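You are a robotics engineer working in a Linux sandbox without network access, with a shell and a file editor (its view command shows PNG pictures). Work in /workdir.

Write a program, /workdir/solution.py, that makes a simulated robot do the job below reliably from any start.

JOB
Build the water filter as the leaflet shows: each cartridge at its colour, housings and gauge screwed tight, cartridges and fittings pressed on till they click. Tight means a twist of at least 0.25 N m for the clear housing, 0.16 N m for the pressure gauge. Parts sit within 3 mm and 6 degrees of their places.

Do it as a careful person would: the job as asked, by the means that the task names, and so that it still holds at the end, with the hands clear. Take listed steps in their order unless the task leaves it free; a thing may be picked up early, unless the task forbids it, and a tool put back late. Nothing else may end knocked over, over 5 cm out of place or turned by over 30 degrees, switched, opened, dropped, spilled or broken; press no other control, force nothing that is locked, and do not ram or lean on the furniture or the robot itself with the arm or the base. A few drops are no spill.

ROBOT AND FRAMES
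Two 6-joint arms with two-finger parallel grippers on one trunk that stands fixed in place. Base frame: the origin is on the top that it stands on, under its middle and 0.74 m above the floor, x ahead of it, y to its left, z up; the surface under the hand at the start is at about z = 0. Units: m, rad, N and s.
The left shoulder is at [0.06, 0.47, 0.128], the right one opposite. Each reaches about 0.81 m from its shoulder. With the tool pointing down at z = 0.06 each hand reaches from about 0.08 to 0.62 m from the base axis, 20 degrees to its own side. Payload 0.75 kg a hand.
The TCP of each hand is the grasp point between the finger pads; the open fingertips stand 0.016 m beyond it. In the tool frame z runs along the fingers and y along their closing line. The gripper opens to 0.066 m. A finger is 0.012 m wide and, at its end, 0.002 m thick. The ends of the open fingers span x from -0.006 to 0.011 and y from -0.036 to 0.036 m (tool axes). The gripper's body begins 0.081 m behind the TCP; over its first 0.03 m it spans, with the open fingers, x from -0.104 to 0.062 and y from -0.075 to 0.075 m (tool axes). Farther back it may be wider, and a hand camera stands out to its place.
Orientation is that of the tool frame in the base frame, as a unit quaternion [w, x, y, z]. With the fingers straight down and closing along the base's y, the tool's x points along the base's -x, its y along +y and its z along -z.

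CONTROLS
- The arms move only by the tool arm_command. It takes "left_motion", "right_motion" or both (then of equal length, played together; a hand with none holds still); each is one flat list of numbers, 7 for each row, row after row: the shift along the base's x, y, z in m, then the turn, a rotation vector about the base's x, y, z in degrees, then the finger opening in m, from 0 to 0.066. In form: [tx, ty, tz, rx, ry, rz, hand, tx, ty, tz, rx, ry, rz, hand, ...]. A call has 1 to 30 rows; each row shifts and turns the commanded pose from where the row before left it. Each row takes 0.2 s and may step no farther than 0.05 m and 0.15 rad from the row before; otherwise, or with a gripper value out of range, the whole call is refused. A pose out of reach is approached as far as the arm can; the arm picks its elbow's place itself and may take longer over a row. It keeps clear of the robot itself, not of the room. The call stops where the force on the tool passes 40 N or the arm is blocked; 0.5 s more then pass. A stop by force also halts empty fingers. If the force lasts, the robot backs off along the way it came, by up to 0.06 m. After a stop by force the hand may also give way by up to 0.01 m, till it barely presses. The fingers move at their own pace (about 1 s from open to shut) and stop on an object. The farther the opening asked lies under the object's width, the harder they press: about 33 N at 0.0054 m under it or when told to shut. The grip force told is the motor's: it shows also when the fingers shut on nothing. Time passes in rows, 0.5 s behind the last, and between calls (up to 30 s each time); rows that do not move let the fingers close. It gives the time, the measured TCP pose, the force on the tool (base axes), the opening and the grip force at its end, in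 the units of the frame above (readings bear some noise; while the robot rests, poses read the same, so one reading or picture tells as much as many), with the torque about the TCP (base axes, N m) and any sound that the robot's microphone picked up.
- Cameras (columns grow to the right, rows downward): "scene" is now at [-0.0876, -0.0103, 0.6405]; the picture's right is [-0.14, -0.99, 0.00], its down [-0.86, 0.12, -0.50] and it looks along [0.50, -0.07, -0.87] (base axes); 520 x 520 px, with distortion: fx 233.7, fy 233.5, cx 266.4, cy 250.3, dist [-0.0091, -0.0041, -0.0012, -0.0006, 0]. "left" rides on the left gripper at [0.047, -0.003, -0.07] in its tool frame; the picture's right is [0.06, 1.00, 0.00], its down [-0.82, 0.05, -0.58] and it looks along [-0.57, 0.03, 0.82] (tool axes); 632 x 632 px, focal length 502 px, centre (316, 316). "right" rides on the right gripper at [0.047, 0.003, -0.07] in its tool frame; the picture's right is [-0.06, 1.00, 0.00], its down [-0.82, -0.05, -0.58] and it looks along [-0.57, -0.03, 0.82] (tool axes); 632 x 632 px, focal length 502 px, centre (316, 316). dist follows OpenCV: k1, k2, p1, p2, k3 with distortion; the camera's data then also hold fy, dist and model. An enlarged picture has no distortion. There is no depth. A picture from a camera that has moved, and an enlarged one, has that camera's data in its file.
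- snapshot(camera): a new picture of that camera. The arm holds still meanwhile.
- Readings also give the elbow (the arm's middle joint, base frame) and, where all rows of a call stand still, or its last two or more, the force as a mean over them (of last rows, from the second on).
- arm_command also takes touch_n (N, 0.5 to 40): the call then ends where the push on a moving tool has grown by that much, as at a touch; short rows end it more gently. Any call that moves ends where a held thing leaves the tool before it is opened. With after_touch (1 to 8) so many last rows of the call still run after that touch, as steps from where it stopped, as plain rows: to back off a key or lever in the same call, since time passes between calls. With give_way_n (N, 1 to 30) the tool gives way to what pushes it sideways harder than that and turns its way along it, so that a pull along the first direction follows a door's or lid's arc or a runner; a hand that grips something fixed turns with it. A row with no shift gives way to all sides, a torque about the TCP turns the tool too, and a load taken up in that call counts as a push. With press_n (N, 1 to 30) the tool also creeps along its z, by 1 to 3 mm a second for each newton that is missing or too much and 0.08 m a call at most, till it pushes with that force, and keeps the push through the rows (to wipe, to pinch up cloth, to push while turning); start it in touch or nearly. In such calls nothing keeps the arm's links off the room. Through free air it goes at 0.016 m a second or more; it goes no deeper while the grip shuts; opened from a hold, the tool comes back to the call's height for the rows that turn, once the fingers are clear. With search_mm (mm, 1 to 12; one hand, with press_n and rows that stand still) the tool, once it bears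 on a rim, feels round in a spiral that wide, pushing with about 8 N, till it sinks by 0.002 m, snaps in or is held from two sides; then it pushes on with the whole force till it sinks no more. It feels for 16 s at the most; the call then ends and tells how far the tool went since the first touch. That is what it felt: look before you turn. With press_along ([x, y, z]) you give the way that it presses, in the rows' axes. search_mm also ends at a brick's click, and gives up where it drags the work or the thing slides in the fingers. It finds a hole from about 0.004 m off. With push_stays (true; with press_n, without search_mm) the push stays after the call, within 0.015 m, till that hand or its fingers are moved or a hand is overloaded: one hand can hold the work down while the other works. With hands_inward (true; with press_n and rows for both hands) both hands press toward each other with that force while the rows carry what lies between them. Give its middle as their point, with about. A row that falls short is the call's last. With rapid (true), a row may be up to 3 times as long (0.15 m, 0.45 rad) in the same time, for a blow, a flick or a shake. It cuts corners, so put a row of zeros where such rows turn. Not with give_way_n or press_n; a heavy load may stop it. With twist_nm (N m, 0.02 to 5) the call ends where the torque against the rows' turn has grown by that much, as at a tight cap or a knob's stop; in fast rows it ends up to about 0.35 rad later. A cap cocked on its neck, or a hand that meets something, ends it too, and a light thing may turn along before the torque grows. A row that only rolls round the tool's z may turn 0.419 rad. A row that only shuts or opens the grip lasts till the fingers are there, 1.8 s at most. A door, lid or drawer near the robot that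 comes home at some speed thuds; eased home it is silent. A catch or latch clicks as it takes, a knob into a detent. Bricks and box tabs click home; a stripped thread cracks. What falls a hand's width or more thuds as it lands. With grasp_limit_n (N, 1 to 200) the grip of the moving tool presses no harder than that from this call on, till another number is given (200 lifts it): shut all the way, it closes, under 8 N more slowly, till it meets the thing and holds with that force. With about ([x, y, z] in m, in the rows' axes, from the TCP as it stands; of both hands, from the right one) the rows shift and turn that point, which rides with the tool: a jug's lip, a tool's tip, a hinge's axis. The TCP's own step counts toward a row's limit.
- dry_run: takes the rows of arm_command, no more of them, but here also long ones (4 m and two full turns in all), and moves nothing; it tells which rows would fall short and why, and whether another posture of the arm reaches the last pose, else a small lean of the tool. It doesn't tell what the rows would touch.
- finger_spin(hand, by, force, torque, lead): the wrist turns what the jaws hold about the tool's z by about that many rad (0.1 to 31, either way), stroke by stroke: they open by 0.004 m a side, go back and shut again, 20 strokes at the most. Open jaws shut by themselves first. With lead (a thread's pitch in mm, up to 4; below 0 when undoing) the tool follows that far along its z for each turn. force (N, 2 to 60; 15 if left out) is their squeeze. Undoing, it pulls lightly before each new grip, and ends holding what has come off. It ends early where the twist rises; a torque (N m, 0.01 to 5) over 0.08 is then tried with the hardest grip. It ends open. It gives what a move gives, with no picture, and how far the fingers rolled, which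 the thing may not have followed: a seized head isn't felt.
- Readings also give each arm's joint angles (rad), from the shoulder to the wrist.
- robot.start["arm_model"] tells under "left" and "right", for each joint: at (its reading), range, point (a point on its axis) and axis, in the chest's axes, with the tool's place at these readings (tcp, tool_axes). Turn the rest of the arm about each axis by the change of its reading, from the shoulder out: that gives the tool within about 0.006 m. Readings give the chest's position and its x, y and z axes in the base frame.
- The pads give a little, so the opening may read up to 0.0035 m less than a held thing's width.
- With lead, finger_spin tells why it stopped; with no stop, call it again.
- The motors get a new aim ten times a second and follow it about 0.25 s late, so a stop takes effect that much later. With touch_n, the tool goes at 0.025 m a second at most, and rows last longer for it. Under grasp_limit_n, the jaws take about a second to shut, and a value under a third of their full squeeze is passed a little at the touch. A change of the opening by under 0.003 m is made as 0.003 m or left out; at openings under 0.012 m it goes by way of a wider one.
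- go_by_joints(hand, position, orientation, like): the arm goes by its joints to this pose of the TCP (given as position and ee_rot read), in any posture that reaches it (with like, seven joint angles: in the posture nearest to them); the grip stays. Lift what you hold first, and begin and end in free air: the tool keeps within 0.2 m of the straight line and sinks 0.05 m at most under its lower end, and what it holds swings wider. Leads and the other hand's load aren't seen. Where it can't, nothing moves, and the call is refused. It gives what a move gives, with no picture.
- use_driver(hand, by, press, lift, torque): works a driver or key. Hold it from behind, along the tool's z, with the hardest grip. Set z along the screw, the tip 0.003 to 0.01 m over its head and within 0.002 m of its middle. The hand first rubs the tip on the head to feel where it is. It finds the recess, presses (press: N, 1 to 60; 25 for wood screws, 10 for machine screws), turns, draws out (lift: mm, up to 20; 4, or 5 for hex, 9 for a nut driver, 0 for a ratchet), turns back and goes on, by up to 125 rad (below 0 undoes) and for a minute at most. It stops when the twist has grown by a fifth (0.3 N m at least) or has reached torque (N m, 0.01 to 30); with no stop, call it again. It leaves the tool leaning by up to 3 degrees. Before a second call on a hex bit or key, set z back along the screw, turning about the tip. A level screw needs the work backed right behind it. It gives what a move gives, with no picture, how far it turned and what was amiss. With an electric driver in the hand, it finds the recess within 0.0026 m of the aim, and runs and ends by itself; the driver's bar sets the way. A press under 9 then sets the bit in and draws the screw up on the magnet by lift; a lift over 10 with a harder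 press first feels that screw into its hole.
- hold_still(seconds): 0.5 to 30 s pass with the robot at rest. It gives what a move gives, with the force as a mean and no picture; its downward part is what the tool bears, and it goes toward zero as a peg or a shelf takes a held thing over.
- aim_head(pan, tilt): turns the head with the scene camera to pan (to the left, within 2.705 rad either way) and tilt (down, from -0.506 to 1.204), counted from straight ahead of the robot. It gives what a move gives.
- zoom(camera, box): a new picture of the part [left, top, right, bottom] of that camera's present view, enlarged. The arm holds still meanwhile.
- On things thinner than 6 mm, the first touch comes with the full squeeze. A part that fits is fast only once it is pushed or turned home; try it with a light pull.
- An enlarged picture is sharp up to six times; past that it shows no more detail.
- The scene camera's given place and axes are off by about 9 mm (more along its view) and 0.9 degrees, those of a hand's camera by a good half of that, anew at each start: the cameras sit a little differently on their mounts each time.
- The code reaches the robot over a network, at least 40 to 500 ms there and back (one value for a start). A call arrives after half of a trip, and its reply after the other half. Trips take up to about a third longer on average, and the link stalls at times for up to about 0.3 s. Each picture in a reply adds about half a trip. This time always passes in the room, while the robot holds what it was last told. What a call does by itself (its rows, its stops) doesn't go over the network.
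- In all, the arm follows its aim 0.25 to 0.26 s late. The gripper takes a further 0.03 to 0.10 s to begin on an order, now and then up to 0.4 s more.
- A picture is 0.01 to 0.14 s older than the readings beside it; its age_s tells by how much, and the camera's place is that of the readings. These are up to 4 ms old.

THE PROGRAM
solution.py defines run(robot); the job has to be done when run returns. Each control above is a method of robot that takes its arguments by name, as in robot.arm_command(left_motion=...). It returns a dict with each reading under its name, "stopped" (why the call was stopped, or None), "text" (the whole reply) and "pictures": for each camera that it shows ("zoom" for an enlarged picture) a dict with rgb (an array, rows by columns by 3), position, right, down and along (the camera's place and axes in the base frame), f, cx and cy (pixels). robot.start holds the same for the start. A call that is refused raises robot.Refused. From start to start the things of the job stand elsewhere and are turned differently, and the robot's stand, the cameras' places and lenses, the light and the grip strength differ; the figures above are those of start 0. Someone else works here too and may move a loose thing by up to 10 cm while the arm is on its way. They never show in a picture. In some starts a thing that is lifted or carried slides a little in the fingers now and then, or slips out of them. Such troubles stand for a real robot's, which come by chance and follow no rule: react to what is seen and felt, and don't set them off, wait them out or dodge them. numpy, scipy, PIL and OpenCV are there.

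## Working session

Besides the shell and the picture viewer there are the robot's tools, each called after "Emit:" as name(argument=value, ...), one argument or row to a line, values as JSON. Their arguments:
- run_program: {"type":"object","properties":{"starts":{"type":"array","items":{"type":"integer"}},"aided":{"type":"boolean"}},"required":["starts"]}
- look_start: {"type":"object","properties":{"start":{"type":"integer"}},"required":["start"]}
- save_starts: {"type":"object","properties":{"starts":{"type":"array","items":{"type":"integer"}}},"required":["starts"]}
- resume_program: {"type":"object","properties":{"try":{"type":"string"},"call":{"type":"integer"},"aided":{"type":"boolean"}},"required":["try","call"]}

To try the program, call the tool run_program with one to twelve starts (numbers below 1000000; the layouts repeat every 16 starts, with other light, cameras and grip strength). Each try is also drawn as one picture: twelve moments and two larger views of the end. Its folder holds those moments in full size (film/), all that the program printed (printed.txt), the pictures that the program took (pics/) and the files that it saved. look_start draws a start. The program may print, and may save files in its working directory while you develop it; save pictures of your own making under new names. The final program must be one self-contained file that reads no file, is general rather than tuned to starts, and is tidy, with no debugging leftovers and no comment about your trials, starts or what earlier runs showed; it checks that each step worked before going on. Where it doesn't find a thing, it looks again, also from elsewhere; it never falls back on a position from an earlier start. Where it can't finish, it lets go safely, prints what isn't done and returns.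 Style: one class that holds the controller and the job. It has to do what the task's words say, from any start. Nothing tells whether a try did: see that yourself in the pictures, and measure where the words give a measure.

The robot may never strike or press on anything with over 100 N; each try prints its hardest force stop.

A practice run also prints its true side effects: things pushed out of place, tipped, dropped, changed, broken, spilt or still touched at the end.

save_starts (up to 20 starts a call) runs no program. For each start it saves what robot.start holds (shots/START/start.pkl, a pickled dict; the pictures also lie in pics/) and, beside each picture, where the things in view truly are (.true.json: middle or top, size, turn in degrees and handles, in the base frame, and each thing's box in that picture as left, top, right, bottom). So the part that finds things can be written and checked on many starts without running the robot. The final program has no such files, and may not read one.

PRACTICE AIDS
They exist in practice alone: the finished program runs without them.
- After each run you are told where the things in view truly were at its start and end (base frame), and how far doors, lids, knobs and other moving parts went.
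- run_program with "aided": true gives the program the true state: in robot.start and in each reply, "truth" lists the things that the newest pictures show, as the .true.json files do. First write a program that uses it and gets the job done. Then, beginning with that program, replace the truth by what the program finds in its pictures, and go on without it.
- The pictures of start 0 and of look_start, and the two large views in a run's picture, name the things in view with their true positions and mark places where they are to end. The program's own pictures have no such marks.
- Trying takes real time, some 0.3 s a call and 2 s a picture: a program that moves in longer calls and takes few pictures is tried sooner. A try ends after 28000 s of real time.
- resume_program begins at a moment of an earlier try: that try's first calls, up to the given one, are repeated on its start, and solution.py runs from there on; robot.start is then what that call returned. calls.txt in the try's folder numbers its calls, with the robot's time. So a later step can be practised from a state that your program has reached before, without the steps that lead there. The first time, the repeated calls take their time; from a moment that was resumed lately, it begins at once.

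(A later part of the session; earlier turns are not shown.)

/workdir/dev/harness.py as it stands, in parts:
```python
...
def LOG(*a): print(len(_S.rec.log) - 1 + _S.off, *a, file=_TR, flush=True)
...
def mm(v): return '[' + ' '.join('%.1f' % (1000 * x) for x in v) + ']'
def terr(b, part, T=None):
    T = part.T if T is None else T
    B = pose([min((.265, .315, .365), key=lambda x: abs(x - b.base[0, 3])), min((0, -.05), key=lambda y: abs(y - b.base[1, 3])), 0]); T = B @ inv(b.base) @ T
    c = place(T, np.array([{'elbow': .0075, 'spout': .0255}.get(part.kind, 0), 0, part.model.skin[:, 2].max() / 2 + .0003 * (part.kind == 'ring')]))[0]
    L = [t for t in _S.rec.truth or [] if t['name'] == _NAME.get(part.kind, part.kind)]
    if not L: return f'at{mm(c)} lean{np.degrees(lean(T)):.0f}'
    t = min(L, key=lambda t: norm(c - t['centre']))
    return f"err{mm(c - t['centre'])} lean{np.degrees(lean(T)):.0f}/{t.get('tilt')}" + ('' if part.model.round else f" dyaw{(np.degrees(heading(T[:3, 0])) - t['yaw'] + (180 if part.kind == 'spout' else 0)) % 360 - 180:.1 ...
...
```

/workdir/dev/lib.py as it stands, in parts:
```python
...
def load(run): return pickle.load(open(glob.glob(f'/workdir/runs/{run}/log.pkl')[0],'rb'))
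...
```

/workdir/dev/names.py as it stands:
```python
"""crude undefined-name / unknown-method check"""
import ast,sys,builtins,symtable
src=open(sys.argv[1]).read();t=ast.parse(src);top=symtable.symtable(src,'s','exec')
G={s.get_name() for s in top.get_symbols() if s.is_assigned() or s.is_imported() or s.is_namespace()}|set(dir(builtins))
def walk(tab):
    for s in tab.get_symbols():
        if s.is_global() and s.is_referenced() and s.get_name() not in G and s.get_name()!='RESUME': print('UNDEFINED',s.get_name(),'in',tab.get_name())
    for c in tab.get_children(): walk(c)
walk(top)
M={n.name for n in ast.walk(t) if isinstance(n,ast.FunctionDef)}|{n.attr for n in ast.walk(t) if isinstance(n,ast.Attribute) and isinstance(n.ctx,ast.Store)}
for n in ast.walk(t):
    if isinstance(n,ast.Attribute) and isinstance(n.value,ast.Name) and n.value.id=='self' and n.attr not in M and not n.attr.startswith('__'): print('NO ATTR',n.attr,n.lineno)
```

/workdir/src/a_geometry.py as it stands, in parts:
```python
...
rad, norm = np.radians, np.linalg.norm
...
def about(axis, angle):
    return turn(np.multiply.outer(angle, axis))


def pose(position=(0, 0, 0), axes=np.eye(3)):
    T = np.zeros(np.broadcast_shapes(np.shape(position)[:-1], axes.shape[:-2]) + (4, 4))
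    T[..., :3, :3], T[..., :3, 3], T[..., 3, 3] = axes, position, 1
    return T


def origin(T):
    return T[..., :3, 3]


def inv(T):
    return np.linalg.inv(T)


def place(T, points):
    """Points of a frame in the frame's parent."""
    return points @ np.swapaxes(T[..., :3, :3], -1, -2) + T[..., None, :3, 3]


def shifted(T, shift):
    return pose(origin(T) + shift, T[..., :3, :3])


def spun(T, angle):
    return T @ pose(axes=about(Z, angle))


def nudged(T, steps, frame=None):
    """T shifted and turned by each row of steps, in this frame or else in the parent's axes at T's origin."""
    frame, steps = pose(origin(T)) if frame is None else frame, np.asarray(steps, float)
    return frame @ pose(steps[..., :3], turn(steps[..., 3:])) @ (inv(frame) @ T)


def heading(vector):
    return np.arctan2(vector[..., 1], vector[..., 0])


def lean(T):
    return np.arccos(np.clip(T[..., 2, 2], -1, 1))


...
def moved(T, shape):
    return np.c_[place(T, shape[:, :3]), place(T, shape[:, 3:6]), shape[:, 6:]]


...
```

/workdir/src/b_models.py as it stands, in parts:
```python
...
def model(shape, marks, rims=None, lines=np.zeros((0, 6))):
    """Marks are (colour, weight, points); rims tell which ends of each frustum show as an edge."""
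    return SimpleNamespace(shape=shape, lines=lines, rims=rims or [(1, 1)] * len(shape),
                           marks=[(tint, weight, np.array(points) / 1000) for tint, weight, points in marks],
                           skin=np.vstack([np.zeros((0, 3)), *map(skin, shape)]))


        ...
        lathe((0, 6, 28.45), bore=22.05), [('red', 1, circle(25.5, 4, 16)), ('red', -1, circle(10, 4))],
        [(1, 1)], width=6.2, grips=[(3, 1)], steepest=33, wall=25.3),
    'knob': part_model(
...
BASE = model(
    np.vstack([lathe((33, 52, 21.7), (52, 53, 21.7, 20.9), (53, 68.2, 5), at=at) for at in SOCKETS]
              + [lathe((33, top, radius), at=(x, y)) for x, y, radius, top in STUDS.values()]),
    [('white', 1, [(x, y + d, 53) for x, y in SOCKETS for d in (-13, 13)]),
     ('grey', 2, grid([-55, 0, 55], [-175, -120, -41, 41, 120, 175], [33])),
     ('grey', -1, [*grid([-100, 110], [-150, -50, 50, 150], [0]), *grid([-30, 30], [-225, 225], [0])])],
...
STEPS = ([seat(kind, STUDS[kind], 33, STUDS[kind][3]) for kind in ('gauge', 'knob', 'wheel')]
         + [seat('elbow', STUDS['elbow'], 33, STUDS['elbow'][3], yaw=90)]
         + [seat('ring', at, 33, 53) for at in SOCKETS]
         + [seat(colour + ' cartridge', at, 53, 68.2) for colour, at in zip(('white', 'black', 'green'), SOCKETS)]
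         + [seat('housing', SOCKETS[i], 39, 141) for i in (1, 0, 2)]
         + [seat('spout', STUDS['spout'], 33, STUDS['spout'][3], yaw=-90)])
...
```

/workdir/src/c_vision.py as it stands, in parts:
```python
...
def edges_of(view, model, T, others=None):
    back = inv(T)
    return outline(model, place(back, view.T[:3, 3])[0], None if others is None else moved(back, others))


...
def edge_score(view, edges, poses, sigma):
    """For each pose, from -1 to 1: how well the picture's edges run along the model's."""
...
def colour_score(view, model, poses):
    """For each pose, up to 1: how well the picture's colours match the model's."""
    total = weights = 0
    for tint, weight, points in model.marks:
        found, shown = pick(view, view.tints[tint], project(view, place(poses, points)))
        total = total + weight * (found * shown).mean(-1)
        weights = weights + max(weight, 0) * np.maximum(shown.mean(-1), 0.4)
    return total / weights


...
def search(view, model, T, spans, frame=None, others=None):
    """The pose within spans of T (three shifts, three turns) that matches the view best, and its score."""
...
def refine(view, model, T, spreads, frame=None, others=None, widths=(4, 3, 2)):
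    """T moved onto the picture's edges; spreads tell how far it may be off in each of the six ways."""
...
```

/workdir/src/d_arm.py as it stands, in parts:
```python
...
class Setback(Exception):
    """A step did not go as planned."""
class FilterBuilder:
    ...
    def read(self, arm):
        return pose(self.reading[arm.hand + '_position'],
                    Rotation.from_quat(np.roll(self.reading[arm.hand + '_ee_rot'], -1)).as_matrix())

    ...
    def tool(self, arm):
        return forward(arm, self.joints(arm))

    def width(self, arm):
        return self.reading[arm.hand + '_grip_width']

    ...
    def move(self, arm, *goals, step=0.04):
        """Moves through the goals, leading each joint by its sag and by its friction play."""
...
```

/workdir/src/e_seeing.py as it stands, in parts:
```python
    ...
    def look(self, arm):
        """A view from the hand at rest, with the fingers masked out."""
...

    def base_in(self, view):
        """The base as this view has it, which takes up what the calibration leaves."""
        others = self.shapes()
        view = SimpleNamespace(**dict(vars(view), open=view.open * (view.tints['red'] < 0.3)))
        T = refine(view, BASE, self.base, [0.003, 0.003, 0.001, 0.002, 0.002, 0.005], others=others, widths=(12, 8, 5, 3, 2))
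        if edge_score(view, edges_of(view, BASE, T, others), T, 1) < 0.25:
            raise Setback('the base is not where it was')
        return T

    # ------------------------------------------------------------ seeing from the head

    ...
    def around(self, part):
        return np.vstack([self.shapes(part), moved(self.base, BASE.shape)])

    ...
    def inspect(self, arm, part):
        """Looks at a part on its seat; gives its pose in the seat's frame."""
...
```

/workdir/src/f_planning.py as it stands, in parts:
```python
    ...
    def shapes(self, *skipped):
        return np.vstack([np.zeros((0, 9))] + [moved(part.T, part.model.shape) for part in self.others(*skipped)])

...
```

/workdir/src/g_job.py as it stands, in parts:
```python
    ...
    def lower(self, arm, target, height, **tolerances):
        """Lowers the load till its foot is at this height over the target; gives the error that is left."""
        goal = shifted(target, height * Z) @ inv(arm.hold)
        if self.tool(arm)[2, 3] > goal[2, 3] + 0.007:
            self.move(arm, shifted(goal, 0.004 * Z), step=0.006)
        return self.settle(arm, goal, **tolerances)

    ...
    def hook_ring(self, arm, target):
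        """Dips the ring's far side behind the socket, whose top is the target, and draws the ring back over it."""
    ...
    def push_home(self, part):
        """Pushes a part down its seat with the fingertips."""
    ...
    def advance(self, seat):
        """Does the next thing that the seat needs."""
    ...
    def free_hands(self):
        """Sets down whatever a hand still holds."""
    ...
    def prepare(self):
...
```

```bash
cd /workdir && cat src/g_job.py; cat dev/harness.py; cat dev/mk.sh; cat dev/lib.py; cat dev/x1.py
```

```text
    # ------------------------------------------------------------ handling

    def close_in(self, arm, start, goal):
        """Goes from start to goal in ever slower stages; gives the error that is left."""
        way = forward(arm, joint_path(arm, inverse(arm, start), [goal], 0.001))
        self.move(arm, way[len(way) // 8], way[-min(17, len(way) // 2)])
        self.move(arm, way[-5], step=0.006)
        return self.settle(arm, goal)

    def approach(self, arm, part, grasp, start):
        """Brings the open fingers round a part by sight; grasp and start are tool poses in the part's frame."""
        arm.opening = part.model.opening
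        for _ in range(3):
            self.travel(arm, drawn_in(arm, part.T @ start))
            before = origin(part.T)
            self.locate(self.look(arm), part)
            if norm(origin(part.T) - before) < 0.008:
                break
        if norm(self.close_in(arm, drawn_in(arm, part.T @ start), part.T @ grasp)) > 0.005:
            self.move(arm, drawn_in(arm, part.T @ start))
            raise Setback(f'the fingers did not get round the {part.kind}')

    def holds(self, arm):
        return -0.005 < self.width(arm) - arm.load.model.width < 0.004 and self.width(arm) > 0.003

    def take(self, arm, part, grasp, standoff):
        self.approach(arm, part, grasp, backed(grasp, standoff))
        self.fingers(arm, 0)
        arm.load, arm.hold = part, inv(self.tool(arm)) @ part.T
        arm.hold[1, 3] += inv(grasp)[1, 3] - arm.hold[1, 3]
        if not self.holds(arm):
            raise Setback(f'the fingers missed the {part.kind}')
        self.move(arm, drawn_in(arm, shifted(self.tool(arm), 0.015 * Z)), step=0.008)

    def carry(self, arm, target, height):
        """Brings the load to this height over the target and looks at it there; gives the view."""
        self.travel(arm, drawn_in(arm, shifted(target, height * Z) @ inv(arm.hold)))
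        view = self.look(arm)
        if not self.holds(arm):
            raise Setback(f'the {arm.load.kind} has left the fingers')
        self.check_hold(arm, view)
        return view

    def lower(self, arm, target, height, **tolerances):
        """Lowers the load till its foot is at this height over the target; gives the error that is left."""
        goal = shifted(target, height * Z) @ inv(arm.hold)
        if self.tool(arm)[2, 3] > goal[2, 3] + 0.007:
            self.move(arm, shifted(goal, 0.004 * Z), step=0.006)
        return self.settle(arm, goal, **tolerances)

    def release(self, arm, standoff, opening=None):
        part = arm.load
        part.T, arm.load = self.tool(arm) @ arm.hold, None
        grasp = self.tool(arm)
        self.fingers(arm, opening or part.model.opening)
        self.move(arm, drawn_in(arm, backed(grasp, 0.015)), step=0.006)
        self.move(arm, drawn_in(arm, backed(grasp, standoff)))

    def put_down(self, arm, target, standoff):
        part = arm.load
        self.carry(arm, target, HOVER)
        self.lower(arm, target, 0.001)
        self.release(arm, standoff)
        part.T = target

    # ------------------------------------------------------------ mounting

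    def mount(self, arm, seat, target, standoff):
        """Sets the load on its seat, pressing it home unless it has a thread."""
        part = arm.load
        view = self.carry(arm, target, seat.entry + HOVER)
        target = self.base_in(view) @ inv(self.base) @ target
        clicked = False
        if seat.kind == 'ring':
            self.hook_ring(arm, shifted(target, seat.entry * Z))
        else:
            self.lower(arm, target, seat.entry + 0.003)
            if seat.kind == 'housing':
                if self.lower(arm, target, seat.entry - 0.012, tries=1)[2] > 0.006:
                    self.press(arm, 6, search_mm=6)
                self.lower(arm, target, 0.018)
            clicked = self.press(arm, 8 if seat.kind in THREADS else 22, search_mm=4)
        part.seat = seat
        self.release(arm, standoff, 0.015 if seat.kind == 'ring' else None)
        part.clicked = clicked
        self.judge(arm, part)

    def hook_ring(self, arm, target):
        """Dips the ring's far side behind the socket, whose top is the target, and draws the ring back over it."""
        pads = place(target @ inv(arm.hold), 0.013 * Z)[0]
        far = (origin(target) - pads) * [1, 1, 0] / norm((origin(target) - pads)[:2])
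        target = nudged(target, [0, 0, 0, *np.cross(Z, far) * 0.13])
        tips = place(target @ inv(arm.hold), hand_points(self.width(arm)))[:, 2].min()
        height = max(target[2, 3] + 0.001 - tips, -0.003)
        self.lower(arm, shifted(target, 0.003 * far), height + 0.005, tolerance=0.0006)
        self.lower(arm, shifted(target, 0.003 * far), height, tolerance=0.0008)
        self.lower(arm, shifted(target, -0.0002 * far), height, tolerance=0.0006)

    def judge(self, arm, part):
        """Looks at a part on its seat and notes whether it is finished."""
        T = self.inspect(arm, part)
        if part.kind == 'ring':
            part.done = T[2, 3] < 0.002 and lean(T) < rad(4)
        else:
            part.done = part.clicked and T[2, 3] < 0.004

    def push_home(self, part):
        """Pushes a part down its seat with the fingertips."""
        home = self.base @ part.seat.T
        if part.kind == 'ring':
            across = 4 * np.cos(YAWS - heading(part.T[:3, 2])) ** 2
            opening, force, top = 0.047, 4, place(part.T, part.model.skin)[:, 2].max()
            arm, goal = self.plan_push(part, origin(home) + 0.008 * Z, opening, across)
            start = backed(goal, 0.06)
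        else:
            opening, force = 0.004, 24
            arm, goal = self.plan_push(part, origin(part.T) + (part.model.skin[:, 2].max() + 0.002) * Z, opening)
            start = backed(goal, 0.05)
        arm.opening = opening
        self.travel(arm, start)
        self.close_in(arm, start, goal)
        part.clicked |= self.press(arm, force)
        self.move(arm, backed(goal, 0.015), step=0.006)
        arm.opening = part.model.opening
        self.move(arm, start)
        self.judge(arm, part)

    def screw(self, part):
        """Turns a part down its thread till the twist asked for is reached."""
        thread = THREADS[part.kind]
        arm, grasp, start = self.plan_turning(part)
        self.approach(arm, part, grasp, start)
        for _ in range(3):
            reply = self.call('finger_spin', hand=arm.hand, by=22, force=30, torque=thread.torque, lead=thread.lead)
            self.forget_aim(arm)
            part.clicked = 'torque asked for' in (reply['stopped'] or '')
            if reply['stopped']:
                break
        self.move(arm, part.T @ grasp)
        self.move(arm, drawn_in(arm, part.T @ start))
        self.judge(arm, part)

    # ------------------------------------------------------------ the job

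    def advance(self, seat):
        """Does the next thing that the seat needs."""
        part = next((part for part in self.parts if part.seat is seat), None)
        if part:
            self.park_all()
            (self.screw if part.kind in THREADS else self.push_home)(part)
            return
        self.survey()
        plan = self.plan(seat)
        self.take(plan.arm, plan.part, plan.grasp, plan.standoff)
        if plan.seat:
            self.mount(plan.arm, seat, plan.target, plan.standoff)
        else:
            self.put_down(plan.arm, plan.target, plan.standoff)

    def filled(self, seat):
        return any(part.seat is seat and part.done for part in self.parts)

    def free_hands(self):
        """Sets down whatever a hand still holds."""
        for arm in self.arms:
            if arm.load and self.holds(arm):
                spots = spun(pose(self.free_spots(arm.load))[:, None], YAWS)
                costs = self.burdens(arm, arm.load, spots @ inv(arm.hold), arm.load.model.opening, np.full(len(spots), 0.06), HOVER)
                target = spots[np.unravel_index(costs.argmin(), costs.shape)]
                self.travel(arm, shifted(target, HOVER * Z) @ inv(arm.hold))
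                self.lower(arm, target, 0.001)
                self.release(arm, 0.06)
            elif arm.load:
                part = arm.load
                self.release(arm, 0.05)
                self.parts = self.others(part)

    def fill(self, seat):
        for _ in range(4):
            if self.filled(seat):
                return True
            try:
                self.free_hands()
                self.advance(seat)
            except Setback as setback:
                print(f'{seat.kind}: {setback}')
        return self.filled(seat)

    def prepare(self):
        for arm in self.arms:
            self.move(arm, shifted(self.tool(arm), max(0.26 - self.tool(arm)[2, 3], 0) * Z), self.parking(arm))
            arm.parked = True
        self.find_base()
        self.detect([self.scene_view(box) for box in self.tiles])
        for arm in self.arms:
            self.calibrate(arm)
            self.park_all()
        self.parts = []

    def build(self):
        self.prepare()
        for seat in STEPS:
            if not self.fill(seat):
                print('not done:', seat.kind)
        self.free_hands()
        self.park_all()


def run(robot):
    FilterBuilder(robot).build()


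import pickle, time, traceback, os, copy
np.set_printoptions(precision=4, suppress=True, linewidth=150)
class Recorder:
    def __init__(s, robot): s._r = robot; s.log = []; s.start = robot.start; s.Refused = robot.Refused; s.log.append(('start', {}, s.pack(robot.start))); s.truth = robot.start.get('truth')
    def pack(s, r):
        d = dict(r); d['pictures'] = {c: dict(p, rgb=cv2.imencode('.png', p['rgb'])[1]) for c, p in r.get('pictures', {}).items()}; return d
    def __getattr__(s, name):
        def f(**kw):
            try: r = getattr(s._r, name)(**kw)
            except s.Refused as e: s.log.append((name, kw, str(e))); raise
            s.log.append((name, kw, s.pack(r)))
            if r.get('pictures'): s.truth = r.get('truth')
            h = [l for l in r['text'].split('\n') if l.startswith(('heard', 'stopped', 'fingers rolled')) or 'first touch' in l or 'out of reach' in l]
            if h: LOG('   ', name[:4], '|'.join(x.replace('stopped in row', 'row').replace('tool went since the first touch', 'went')[:95] for x in h))
            return r
        return f
_TR = open('trace.txt', 'w'); _S = SimpleNamespace(rec=None, states={}, off=0)
def LOG(*a): print(len(_S.rec.log) - 1 + _S.off, *a, file=_TR, flush=True)
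_NAME = {'gauge': 'pressure gauge', 'knob': 'blue knob', 'wheel': 'yellow month wheel', 'elbow': 'inlet elbow', 'ring': 'red seal ring', 'housing': 'clear housing', 'spout': 'swan neck spout'}
def mm(v): return '[' + ' '.join('%.1f' % (1000 * x) for x in v) + ']'
def terr(b, part, T=None):
    T = part.T if T is None else T
    B = pose([min((.265, .315, .365), key=lambda x: abs(x - b.base[0, 3])), min((0, -.05), key=lambda y: abs(y - b.base[1, 3])), 0]); T = B @ inv(b.base) @ T
    c = place(T, np.array([{'elbow': .0075, 'spout': .0255}.get(part.kind, 0), 0, part.model.skin[:, 2].max() / 2 + .0003 * (part.kind == 'ring')]))[0]
    L = [t for t in _S.rec.truth or [] if t['name'] == _NAME.get(part.kind, part.kind)]
    if not L: return f'at{mm(c)} lean{np.degrees(lean(T)):.0f}'
    t = min(L, key=lambda t: norm(c - t['centre']))
    return f"err{mm(c - t['centre'])} lean{np.degrees(lean(T)):.0f}/{t.get('tilt')}" + ('' if part.model.round else f" dyaw{(np.degrees(heading(T[:3, 0])) - t['yaw'] + (180 if part.kind == 'spout' else 0)) % 360 - 180:.1f}")
def traced(name, fmt):
    f = getattr(FilterBuilder, name)
    def g(self, *a, **k):
        _S.q = []; r = f(self, *a, **k)
        try: LOG(' ', name, fmt(self, r, *a, **k), *['q%.2f' % q for q in _S.q[-1:]])
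        except Exception as e: LOG(name, 'fmt failed', repr(e))
        return r
    setattr(FilterBuilder, name, g)
def _q(f):
    def g(*a, **k): r = f(*a, **k); _S.q.append(r[1]); return r
    return g
_S.q = []; search = _q(search)
traced('locate', lambda b, r, v, p: terr(b, p))
traced('check_hold', lambda b, r, a, v: terr(b, a.load) + f' w{b.width(a):.4f}')
traced('base_in', lambda b, r, v: mm(origin(r) - origin(b.base)))
traced('inspect', lambda b, r, a, p: f'rel{mm(origin(r))} ' + terr(b, p) + ('' if p.model.round else f' yaw{np.degrees(heading(r[:3, 0])):.1f}'))
traced('settle', lambda b, r, *a, **k: mm(r))
traced('plan', lambda b, p, s: f"{p.arm.hand} {s.kind} at {p.part.T[:2, 3].round(3)} tilt{np.degrees(np.pi - lean(p.grasp)):.0f} c{p.cost:.1f} {'seat' if p.seat else 'relay'}")
traced('calibrate', lambda b, r, a: f'{a.hand} {np.degrees(a.errors[0]).round(1)} {mm(a.errors[1, :3])} {mm(a.errors[2, :3])}')
traced('survey', lambda b, r: f'missing {b.missing()}')
_adv = FilterBuilder.advance
def _advance(self, seat):
    d = {k: v for k, v in self.__dict__.items() if k not in ('robot', 'reading', 'parts')}
    d['parts'] = [dict(vars(p), model=None, seat=None if p.seat is None else [s is p.seat for s in STEPS].index(True)) for p in self.parts]
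    _S.states[len(_S.rec.log) - 1 + _S.off] = pickle.dumps(d)
    LOG('==', seat.kind, 't%.0f cpu%.0f' % (self.reading['t'], time.process_time()))
    try: _adv(self, seat)
    except Setback as e: LOG('SETBACK', e); raise
FilterBuilder.advance = _advance
if 'RESUME' in globals():
    def _prepare(self):
        d = pickle.loads(pickle.load(open(f'/workdir/runs/{RESUME[0]}/states.pkl', 'rb'))[RESUME[1]]); _S.off = RESUME[1]
        d['parts'] = [SimpleNamespace(**dict(p, model=PARTS[p['kind']], seat=None if p['seat'] is None else STEPS[p['seat']])) for p in d['parts']]
        self.__dict__.update(d)
    FilterBuilder.prepare = _prepare
_run = run
def run(robot):
    _S.rec = rec = Recorder(robot); t = time.process_time()
    try: _run(rec)
    except Exception: print(traceback.format_exc()[-700:])
    finally: pickle.dump(rec.log, open('log.pkl', 'wb')); pickle.dump(_S.states, open('states.pkl', 'wb')); print('cpu %.0f' % (time.process_time() - t))
#!/bin/bash
# mk.sh [extra python lines] [experiment file] -> dev solution with harness
cd /workdir; (cat src/*.py; echo; echo "$1"; cat dev/harness.py; [ -n "$2" ] && cat "$2") > solution.py; mkdir -p /tmp/chk; cd /tmp/chk; python /workdir/solution.py && python /workdir/dev/names.py /workdir/solution.py && wc -l /workdir/solution.py
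import sys,glob,pickle,time,re;sys.path.insert(0,'/workdir/dev')
exec(''.join(open(f).read() for f in sorted(glob.glob('/workdir/src/*.py'))))
from PIL import Image
np.set_printoptions(precision=4,suppress=True,linewidth=170)
def unpack(r):
    if isinstance(r,str): return r
    d=dict(r);d['pictures']={c:dict(p,rgb=cv2.imdecode(p['rgb'],1)) for c,p in r['pictures'].items()};return d
def load(run): return pickle.load(open(glob.glob(f'/workdir/runs/{run}/log.pkl')[0],'rb'))
def readpose(d,h): return pose(d[h+'_position'],Rotation.from_quat(np.roll(d[h+'_ee_rot'],-1)).as_matrix())
def shots(run):
    st={};out=[]
    for i,(name,kw,r) in enumerate(load(run)):
        if isinstance(r,str): continue
        st.update(r)
        if name in('snapshot','zoom'):
            p=list(unpack(r)['pictures'].values())[0];h=kw['camera']
            out.append(SimpleNamespace(i=i,name=name,h=h,pic=p,truth=r.get('truth'),st=dict(st),read=readpose(st,h) if h!='scene' else None))
    return out
def dots(im,px,col=(255,0,255),k=1,r=1):
    for u in px: cv2.circle(im,tuple(((u+.5)*k).clip(-9999,9999).astype(int).tolist()),r,col,-1)
def draw(im,view,m,T,col=(255,0,255),others=None,k=1,r=1): dots(im,project(view,place(T,edges_of(view,m,T,others)[0])),col,k,r)
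def sheet(ims,cols,size,f='/workdir/dev/a.png'):
    ims=[cv2.resize(i,(size,size),interpolation=cv2.INTER_AREA) for i in ims];ims+=[ims[0]*0]*(-len(ims)%cols)
    Image.fromarray(np.vstack([np.hstack(ims[i:i+cols]) for i in range(0,len(ims),cols)])).save(f)
def label(im,t): cv2.putText(im,t,(4,22),0,.75,(255,255,0),2);return im
def attach(P,shape):
    d=np.stack([abs(gap_to_shape(P,shape[j:j+1])) for j in range(len(shape))],1);j=d.argmin(1);s=shape[j]
    ax=s[:,3:6]-s[:,:3];t=((P-s[:,:3])*ax).sum(1)/(ax*ax).sum(1);u=P-s[:,:3]-t[:,None]*ax;r=norm(u,axis=1)
    return j,t,u/r[:,None],(s[:,8]>0)&(abs(r-s[:,8])<1e-4),d.min(1)<1e-4
def rebuild(at,shape):
    j,t,u,bore,on=at;s=shape[j];r=np.where(bore,s[:,8],s[:,6]+t*(s[:,7]-s[:,6]))
    return s[:,:3]+t[:,None]*(s[:,3:6]-s[:,:3])+r[:,None]*u

about_z=lambda a:about(Z,a)
wrap=lambda a:(a+np.pi)%(2*np.pi)-np.pi
def plot(series,w=750,h=190,grid_=.5):
    im=np.full((h,w,3),255,'u1');lo=min(np.min(s) for s,_ in series)-.05;hi=max(np.max(s) for s,_ in series)+.05
    Y_=lambda v:((hi-np.asarray(v))/(hi-lo)*(h-1)).astype(int)
    for g in np.arange(np.ceil(lo/grid_)*grid_,hi,grid_): cv2.line(im,(0,int(Y_(g))),(w,int(Y_(g))),(215,215,215),1)
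    for s,c in series:
        P=np.c_[np.linspace(3,w-3,len(s)).astype(int),Y_(s)];cv2.polylines(im,[P.astype('i4')],False,c,1,cv2.LINE_AA)
        for p in P: cv2.circle(im,tuple(p.tolist()),1,c,-1)
    cv2.rectangle(im,(0,0),(w-1,h-1),(0,0,0),1);return im
def trim(arm,q,goal,point,w,gain=1,dead=0):
    P=place(forward(arm,q+1e-4*np.eye(7,6)),point)[:,0];J=(P[:6]-P[6]).T/1e-4
    e=place(goal,point)[0]-P[6]
    if abs(e[2])<dead: w=w*[1,0,0,1,1,1];J=J[:2];e=e[:2]
    return forward(arm,q+gain*w*(np.linalg.pinv(J*w)@e))
def _build(self):
    rng=np.random.default_rng(0)
    for arm in self.arms:
        self.move(arm, shifted(self.tool(arm), max(0.26 - self.tool(arm)[2, 3], 0) * Z), self.parking(arm))
    arm=self.arms[1];R={}
    point=np.array([0,0,.013])
    for k in range(8):
        G=tool_pose([.36,rng.uniform(-.14,-.03),.13],rng.uniform(0,2),rng.uniform(0,.2))
        for mode in range(5):
            PLAY[:]=rad([.11,.66,.25,.1,.12,.09]);step=[.004,.002,.004,.004,.002][mode]
            self.move(arm,shifted(G,.02*Z)) if k+mode else self.move(arm,tool_pose([.34,-.14,.24],1),shifted(G,.02*Z))
            for g in (shifted(G,.004*Z),shifted(G,np.r_[rng.normal(0,.003,2),0])):
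                E=[]
                for i in range(5):
                    q=self.joints(arm)
                    t=g if mode<2 or i==0 else trim(arm,q,g,point,np.array([0,0,1,1,1,0]),[1,.7,.8][mode-2],.0008)
                    self.move(arm,t,step=step);E.append(place(self.tool(arm),point)[0]-place(g,point)[0])
                R.setdefault(mode,[]).append(E)
    pickle.dump(R,open('R.pkl','wb'))
FilterBuilder.build=_build
```

```bash
cd /workdir && cat dev/t24.py dev/t29.py && python - <<'E'
import re
p='src/e_seeing.py';s=open(p).read()
old=s[s.index("    def base_in(self, view):"):s.index("    # ------------------------------------------------------------ seeing from the head")]
new='''    def assembly(self):
        """A model of the base with the parts that are finished on it."""
        done = [part for part in self.parts if part.done]
        whole = model(np.vstack([BASE.shape, *(moved(inv(self.base) @ part.T, part.model.shape) for part in done)]),
                      [], sum((part.model.rims for part in done), BASE.rims), BASE.lines)
        return whole, self.shapes(*done)

    def base_in(self, view, span=0.015):
        """The base as this view has it, which takes up what the calibration leaves; follows it if it has moved."""
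        whole, others = self.assembly()
        T = self.base
        for spans in ([0.003, 0.003, 0, 0, 0, 0], [span, span, 0, 0, 0, 3 * span]):
            T, _ = search(view, whole, T, spans, others=others)
            T = refine(view, whole, T, [0.002, 0.002, 0.001, 0.002, 0.002, 0.005], others=others, widths=(8, 5, 3, 2))
            if edge_score(view, edges_of(view, whole, T, others), T, 1) > 0.35:
                self.move_base(T)
                return T
        raise Setback('the base is not where it was')

    def move_base(self, T):
        T = spun(pose(origin(T) * [1, 1, 0]), heading(T[:3, 0]))
        for part in self.parts:
            if part.seat:
                part.T = T @ inv(self.base) @ part.T
        self.base = T

'''
s=s.replace(old,new);open(p,'w').write(s)
p='src/c_vision.py';s=open(p).read()
s=s.replace("    return total / weights\n","    return total / weights if model.marks else 1\n");open(p,'w').write(s)
E
```

```text
from lib import *
def builder(run,i):
    St=pickle.load(open(f'/workdir/runs/{run}/states.pkl','rb'));k=max(k for k in St if k<i)
    b=FilterBuilder.__new__(FilterBuilder);d=pickle.loads(St[k])
    d['parts']=[SimpleNamespace(**dict(p,model=PARTS[p['kind']],seat=None if p['seat'] is None else STEPS[p['seat']])) for p in d['parts']]
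    b.__dict__.update(d);return b
def handview(b,s):
    b.reading=s.st;arm=b.arms[s.h=='right'];b.wait=lambda *a,**k:None;b.call=lambda *a,**k:{'pictures':{s.h:s.pic}}
    return arm,b.look(arm)
def frameB(b): return pose([min((.265,.315,.365),key=lambda x:abs(x-b.base[0,3])),min((0,-.05),key=lambda y:abs(y-b.base[1,3])),0])
if __name__=='__main__':
  ims=[];m=PARTS['ring']
  for run in('018_start2','018_start4','018_start7'):
    for s in shots(run):
        if s.h=='scene' or not .004<s.st[s.h+'_grip_width']<.0068: continue
        R=[t for t in s.truth if 'ring' in t['name'] and 'rest' not in t['name'] and t['centre'][2]>.06]
        if not R: continue
        b=builder(run,s.i);arm,v=handview(b,s);tool=b.tool(arm)
        c=place(b.base@inv(frameB(b)),np.array(R[0]['centre']))[0];side=np.sign(place(inv(tool),c)[0,1])
        T0=pose(place(tool,np.array([0,side*.0254,.012]))[0]-.003*Z)
        fr=pose(place(tool,np.array([0,0,.012]))[0],tool[:3,:3])
        t=time.time();T,q=search(v,m,T0,[.004,.001,.005,.0,.12,.0],fr)
        T=refine(v,m,T,[.002,.001,.002,.03,.05,0.03],fr,widths=(8,5,3,2))
        e=misfit(v,match(v,m,T,2),T);H=inv(tool)@T
        print(run,s.i,s.h,'%.2f'%q,'%.2f'%edge_score(v,edges_of(v,m,T),T,1),'n',len(e),'res %.2f'%np.median(abs(e)),'err',(1e3*(place(T,.003*Z)[0]-c)).round(1),'lean %.1f'%np.degrees(lean(T)),R[0]['tilt'],'hold',(1e3*place(H,.003*Z)[0]).round(1),np.degrees(H[:2,2]).round(1),'%.1fs'%(time.time()-t))
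        im=s.pic['rgb'].copy();draw(im,v,m,T,(0,255,255));ims.append(im[:400,:400] if side<0 else im[:400,232:])
  sheet(ims[:9],3,450)
from t24 import *
ims=[]
for run,ids,k in(('018_start2',(227,239,251),4),('018_start4',None,4),('018_start7',None,4)):
    tr=open(f'../runs/{run}/trace.txt').read()
    ids=[int(l.split()[0]) for l in tr.split('\n') if 'inspect' in l and 'lean' in l and int(l.split()[0])>190 and not 'lean0/' in l][:3]
    for s in shots(run):
        if s.i not in ids: continue
        b=builder(run,s.i);arm,v=handview(b,s);b.look=lambda a:v
        R=min([t for t in s.truth if t['name']=='red seal ring'],key=lambda t:norm(np.array(t['centre'])-origin(b.tool(arm))))
        seat=min(STEPS[4:7],key=lambda st:norm(origin(b.base@st.T)-origin(b.tool(arm))))
        b.parts=[p for p in b.parts if not(p.kind=='ring')];p=SimpleNamespace(kind='ring',model=PARTS['ring'],T=b.base@seat.T,seat=seat);b.parts.append(p)
        t=time.time()
        try: T=b.inspect(arm,p);Bv=b.base_in(v)
        except Setback as e: print(run,s.i,e);ims.append(s.pic['rgb']);continue
        print(run,s.i,(1e3*origin(T)).round(1),'lean %.0f'%np.degrees(lean(T)),R['tilt'],(1e3*(place(frameB(b)@seat.T@T,.003*Z)[0]-R['centre'])).round(1),(1e3*(origin(Bv)-origin(b.base))).round(1),'%.1fs'%(time.time()-t))
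        im=s.pic['rgb'].copy();draw(im,v,p.model,Bv@seat.T@T,(0,255,255),b.around(p));draw(im,v,BASE,Bv,(0,255,0));ims.append(im[:400,:400] if project(v,origin(Bv@seat.T))[0,0]<316 else im[:400,232:])
sheet(ims,4,375)
```

```bash
cd /workdir && python - <<'E'
p='src/g_job.py';s=open(p).read()
old=s[s.index("    def hook_ring(self"):s.index("    def push_home(self")]
new='''    def hook_ring(self, arm, target, tilt=8, beyond=0.0035, height=0.002, pull=0.002, end=None):
        """Dips the ring's far side behind the socket, whose top is the target, and draws the ring back over it."""
        pads = place(target @ inv(arm.hold), 0.013 * Z)[0]
        far = (origin(target) - pads) * [1, 1, 0] / norm((origin(target) - pads)[:2])
        dipped = lambda tilt: nudged(target, [0, 0, 0, *np.cross(Z, far) * rad(tilt)], pose(origin(target) - 0.022 * far))
        self.lower(arm, shifted(dipped(tilt), beyond * far), height + 0.006, upright=0.002)
        self.lower(arm, shifted(dipped(tilt), beyond * far), height, aside=0.0012, upright=0.001, tries=3)
        self.move(arm, shifted(dipped(tilt), height * Z - pull * far) @ inv(arm.hold), step=0.002)
        self.peek(arm)
        self.move(arm, shifted(dipped(tilt if end is None else end), -0.0035 * Z - pull * far) @ inv(arm.hold), step=0.002)
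        self.peek(arm)

    def judge(self, arm, part):
        """Looks at a part on its seat and notes whether it is finished."""
        T = self.inspect(arm, part)
        if part.kind == 'ring':
            part.done = T[2, 3] < 0.002 and lean(T) < rad(4)
        else:
            part.done = part.clicked and T[2, 3] < 0.004
        if part.done:
            part.T = spun(self.base @ part.seat.T, heading(T[:3, 0]))

'''
s=s.replace(old,new);open(p,'w').write(s)
p='src/b_models.py';s=open(p).read()
s=s.replace("grips=[(3, 1)]","grips=[(3.5, 1.8)]");open(p,'w').write(s)
E
cat > dev/x2.py <<'E'
VAR=[dict(tilt=8,beyond=.0035,height=.002,pull=.002),dict(tilt=12,beyond=.005,height=.0025,pull=.0025,end=5),dict(tilt=8,beyond=.0035,height=.002,pull=.004)]
_hook=FilterBuilder.hook_ring
def _hk(self,arm,target):
    k=(_S.n+int(abs(self.robot.start['left_ft_force'][0])*10+abs(self.robot.start['right_position'][0])*1e4))%len(VAR);_S.n+=1;_S.target=target;LOG('VAR',k);_hook(self,arm,target,**VAR[k])
FilterBuilder.hook_ring=_hk;_S.n=0
def _peek(self,arm):
    v=self.look(arm);T0=self.tool(arm)@arm.hold
    pads=place(self.tool(arm),.013*Z)[0];far=(origin(T0)-pads)*[1,1,0];F=pose(origin(_S.target),about(Z,heading(far)))
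    T=refine(v,arm.load.model,T0,[.001,.001,.002,.08,.08,0],others=self.around(arm.load),widths=(10,6,3,2))
    f=lambda T:mm(origin(inv(F)@T))+str(np.degrees((inv(F)@T)[:2,2]).round(0))
    LOG('peek',f(T0),f(T),terr(self,arm.load,T),'w%.4f'%self.width(arm))
FilterBuilder.peek=_peek
def _build(self):
    self.prepare()
    for seat in STEPS[4:7]:
        try:
            self.free_hands();self.advance(seat)
            p=next(p for p in self.parts if p.seat is seat)
            if not p.done and lean(p.T)<rad(20): self.advance(seat)
            LOG('RESULT',p.done)
        except Setback as e: pass
FilterBuilder.build=_build
E
dev/mk.sh "" dev/x2.py
```

```text
1429 /workdir/solution.py
```

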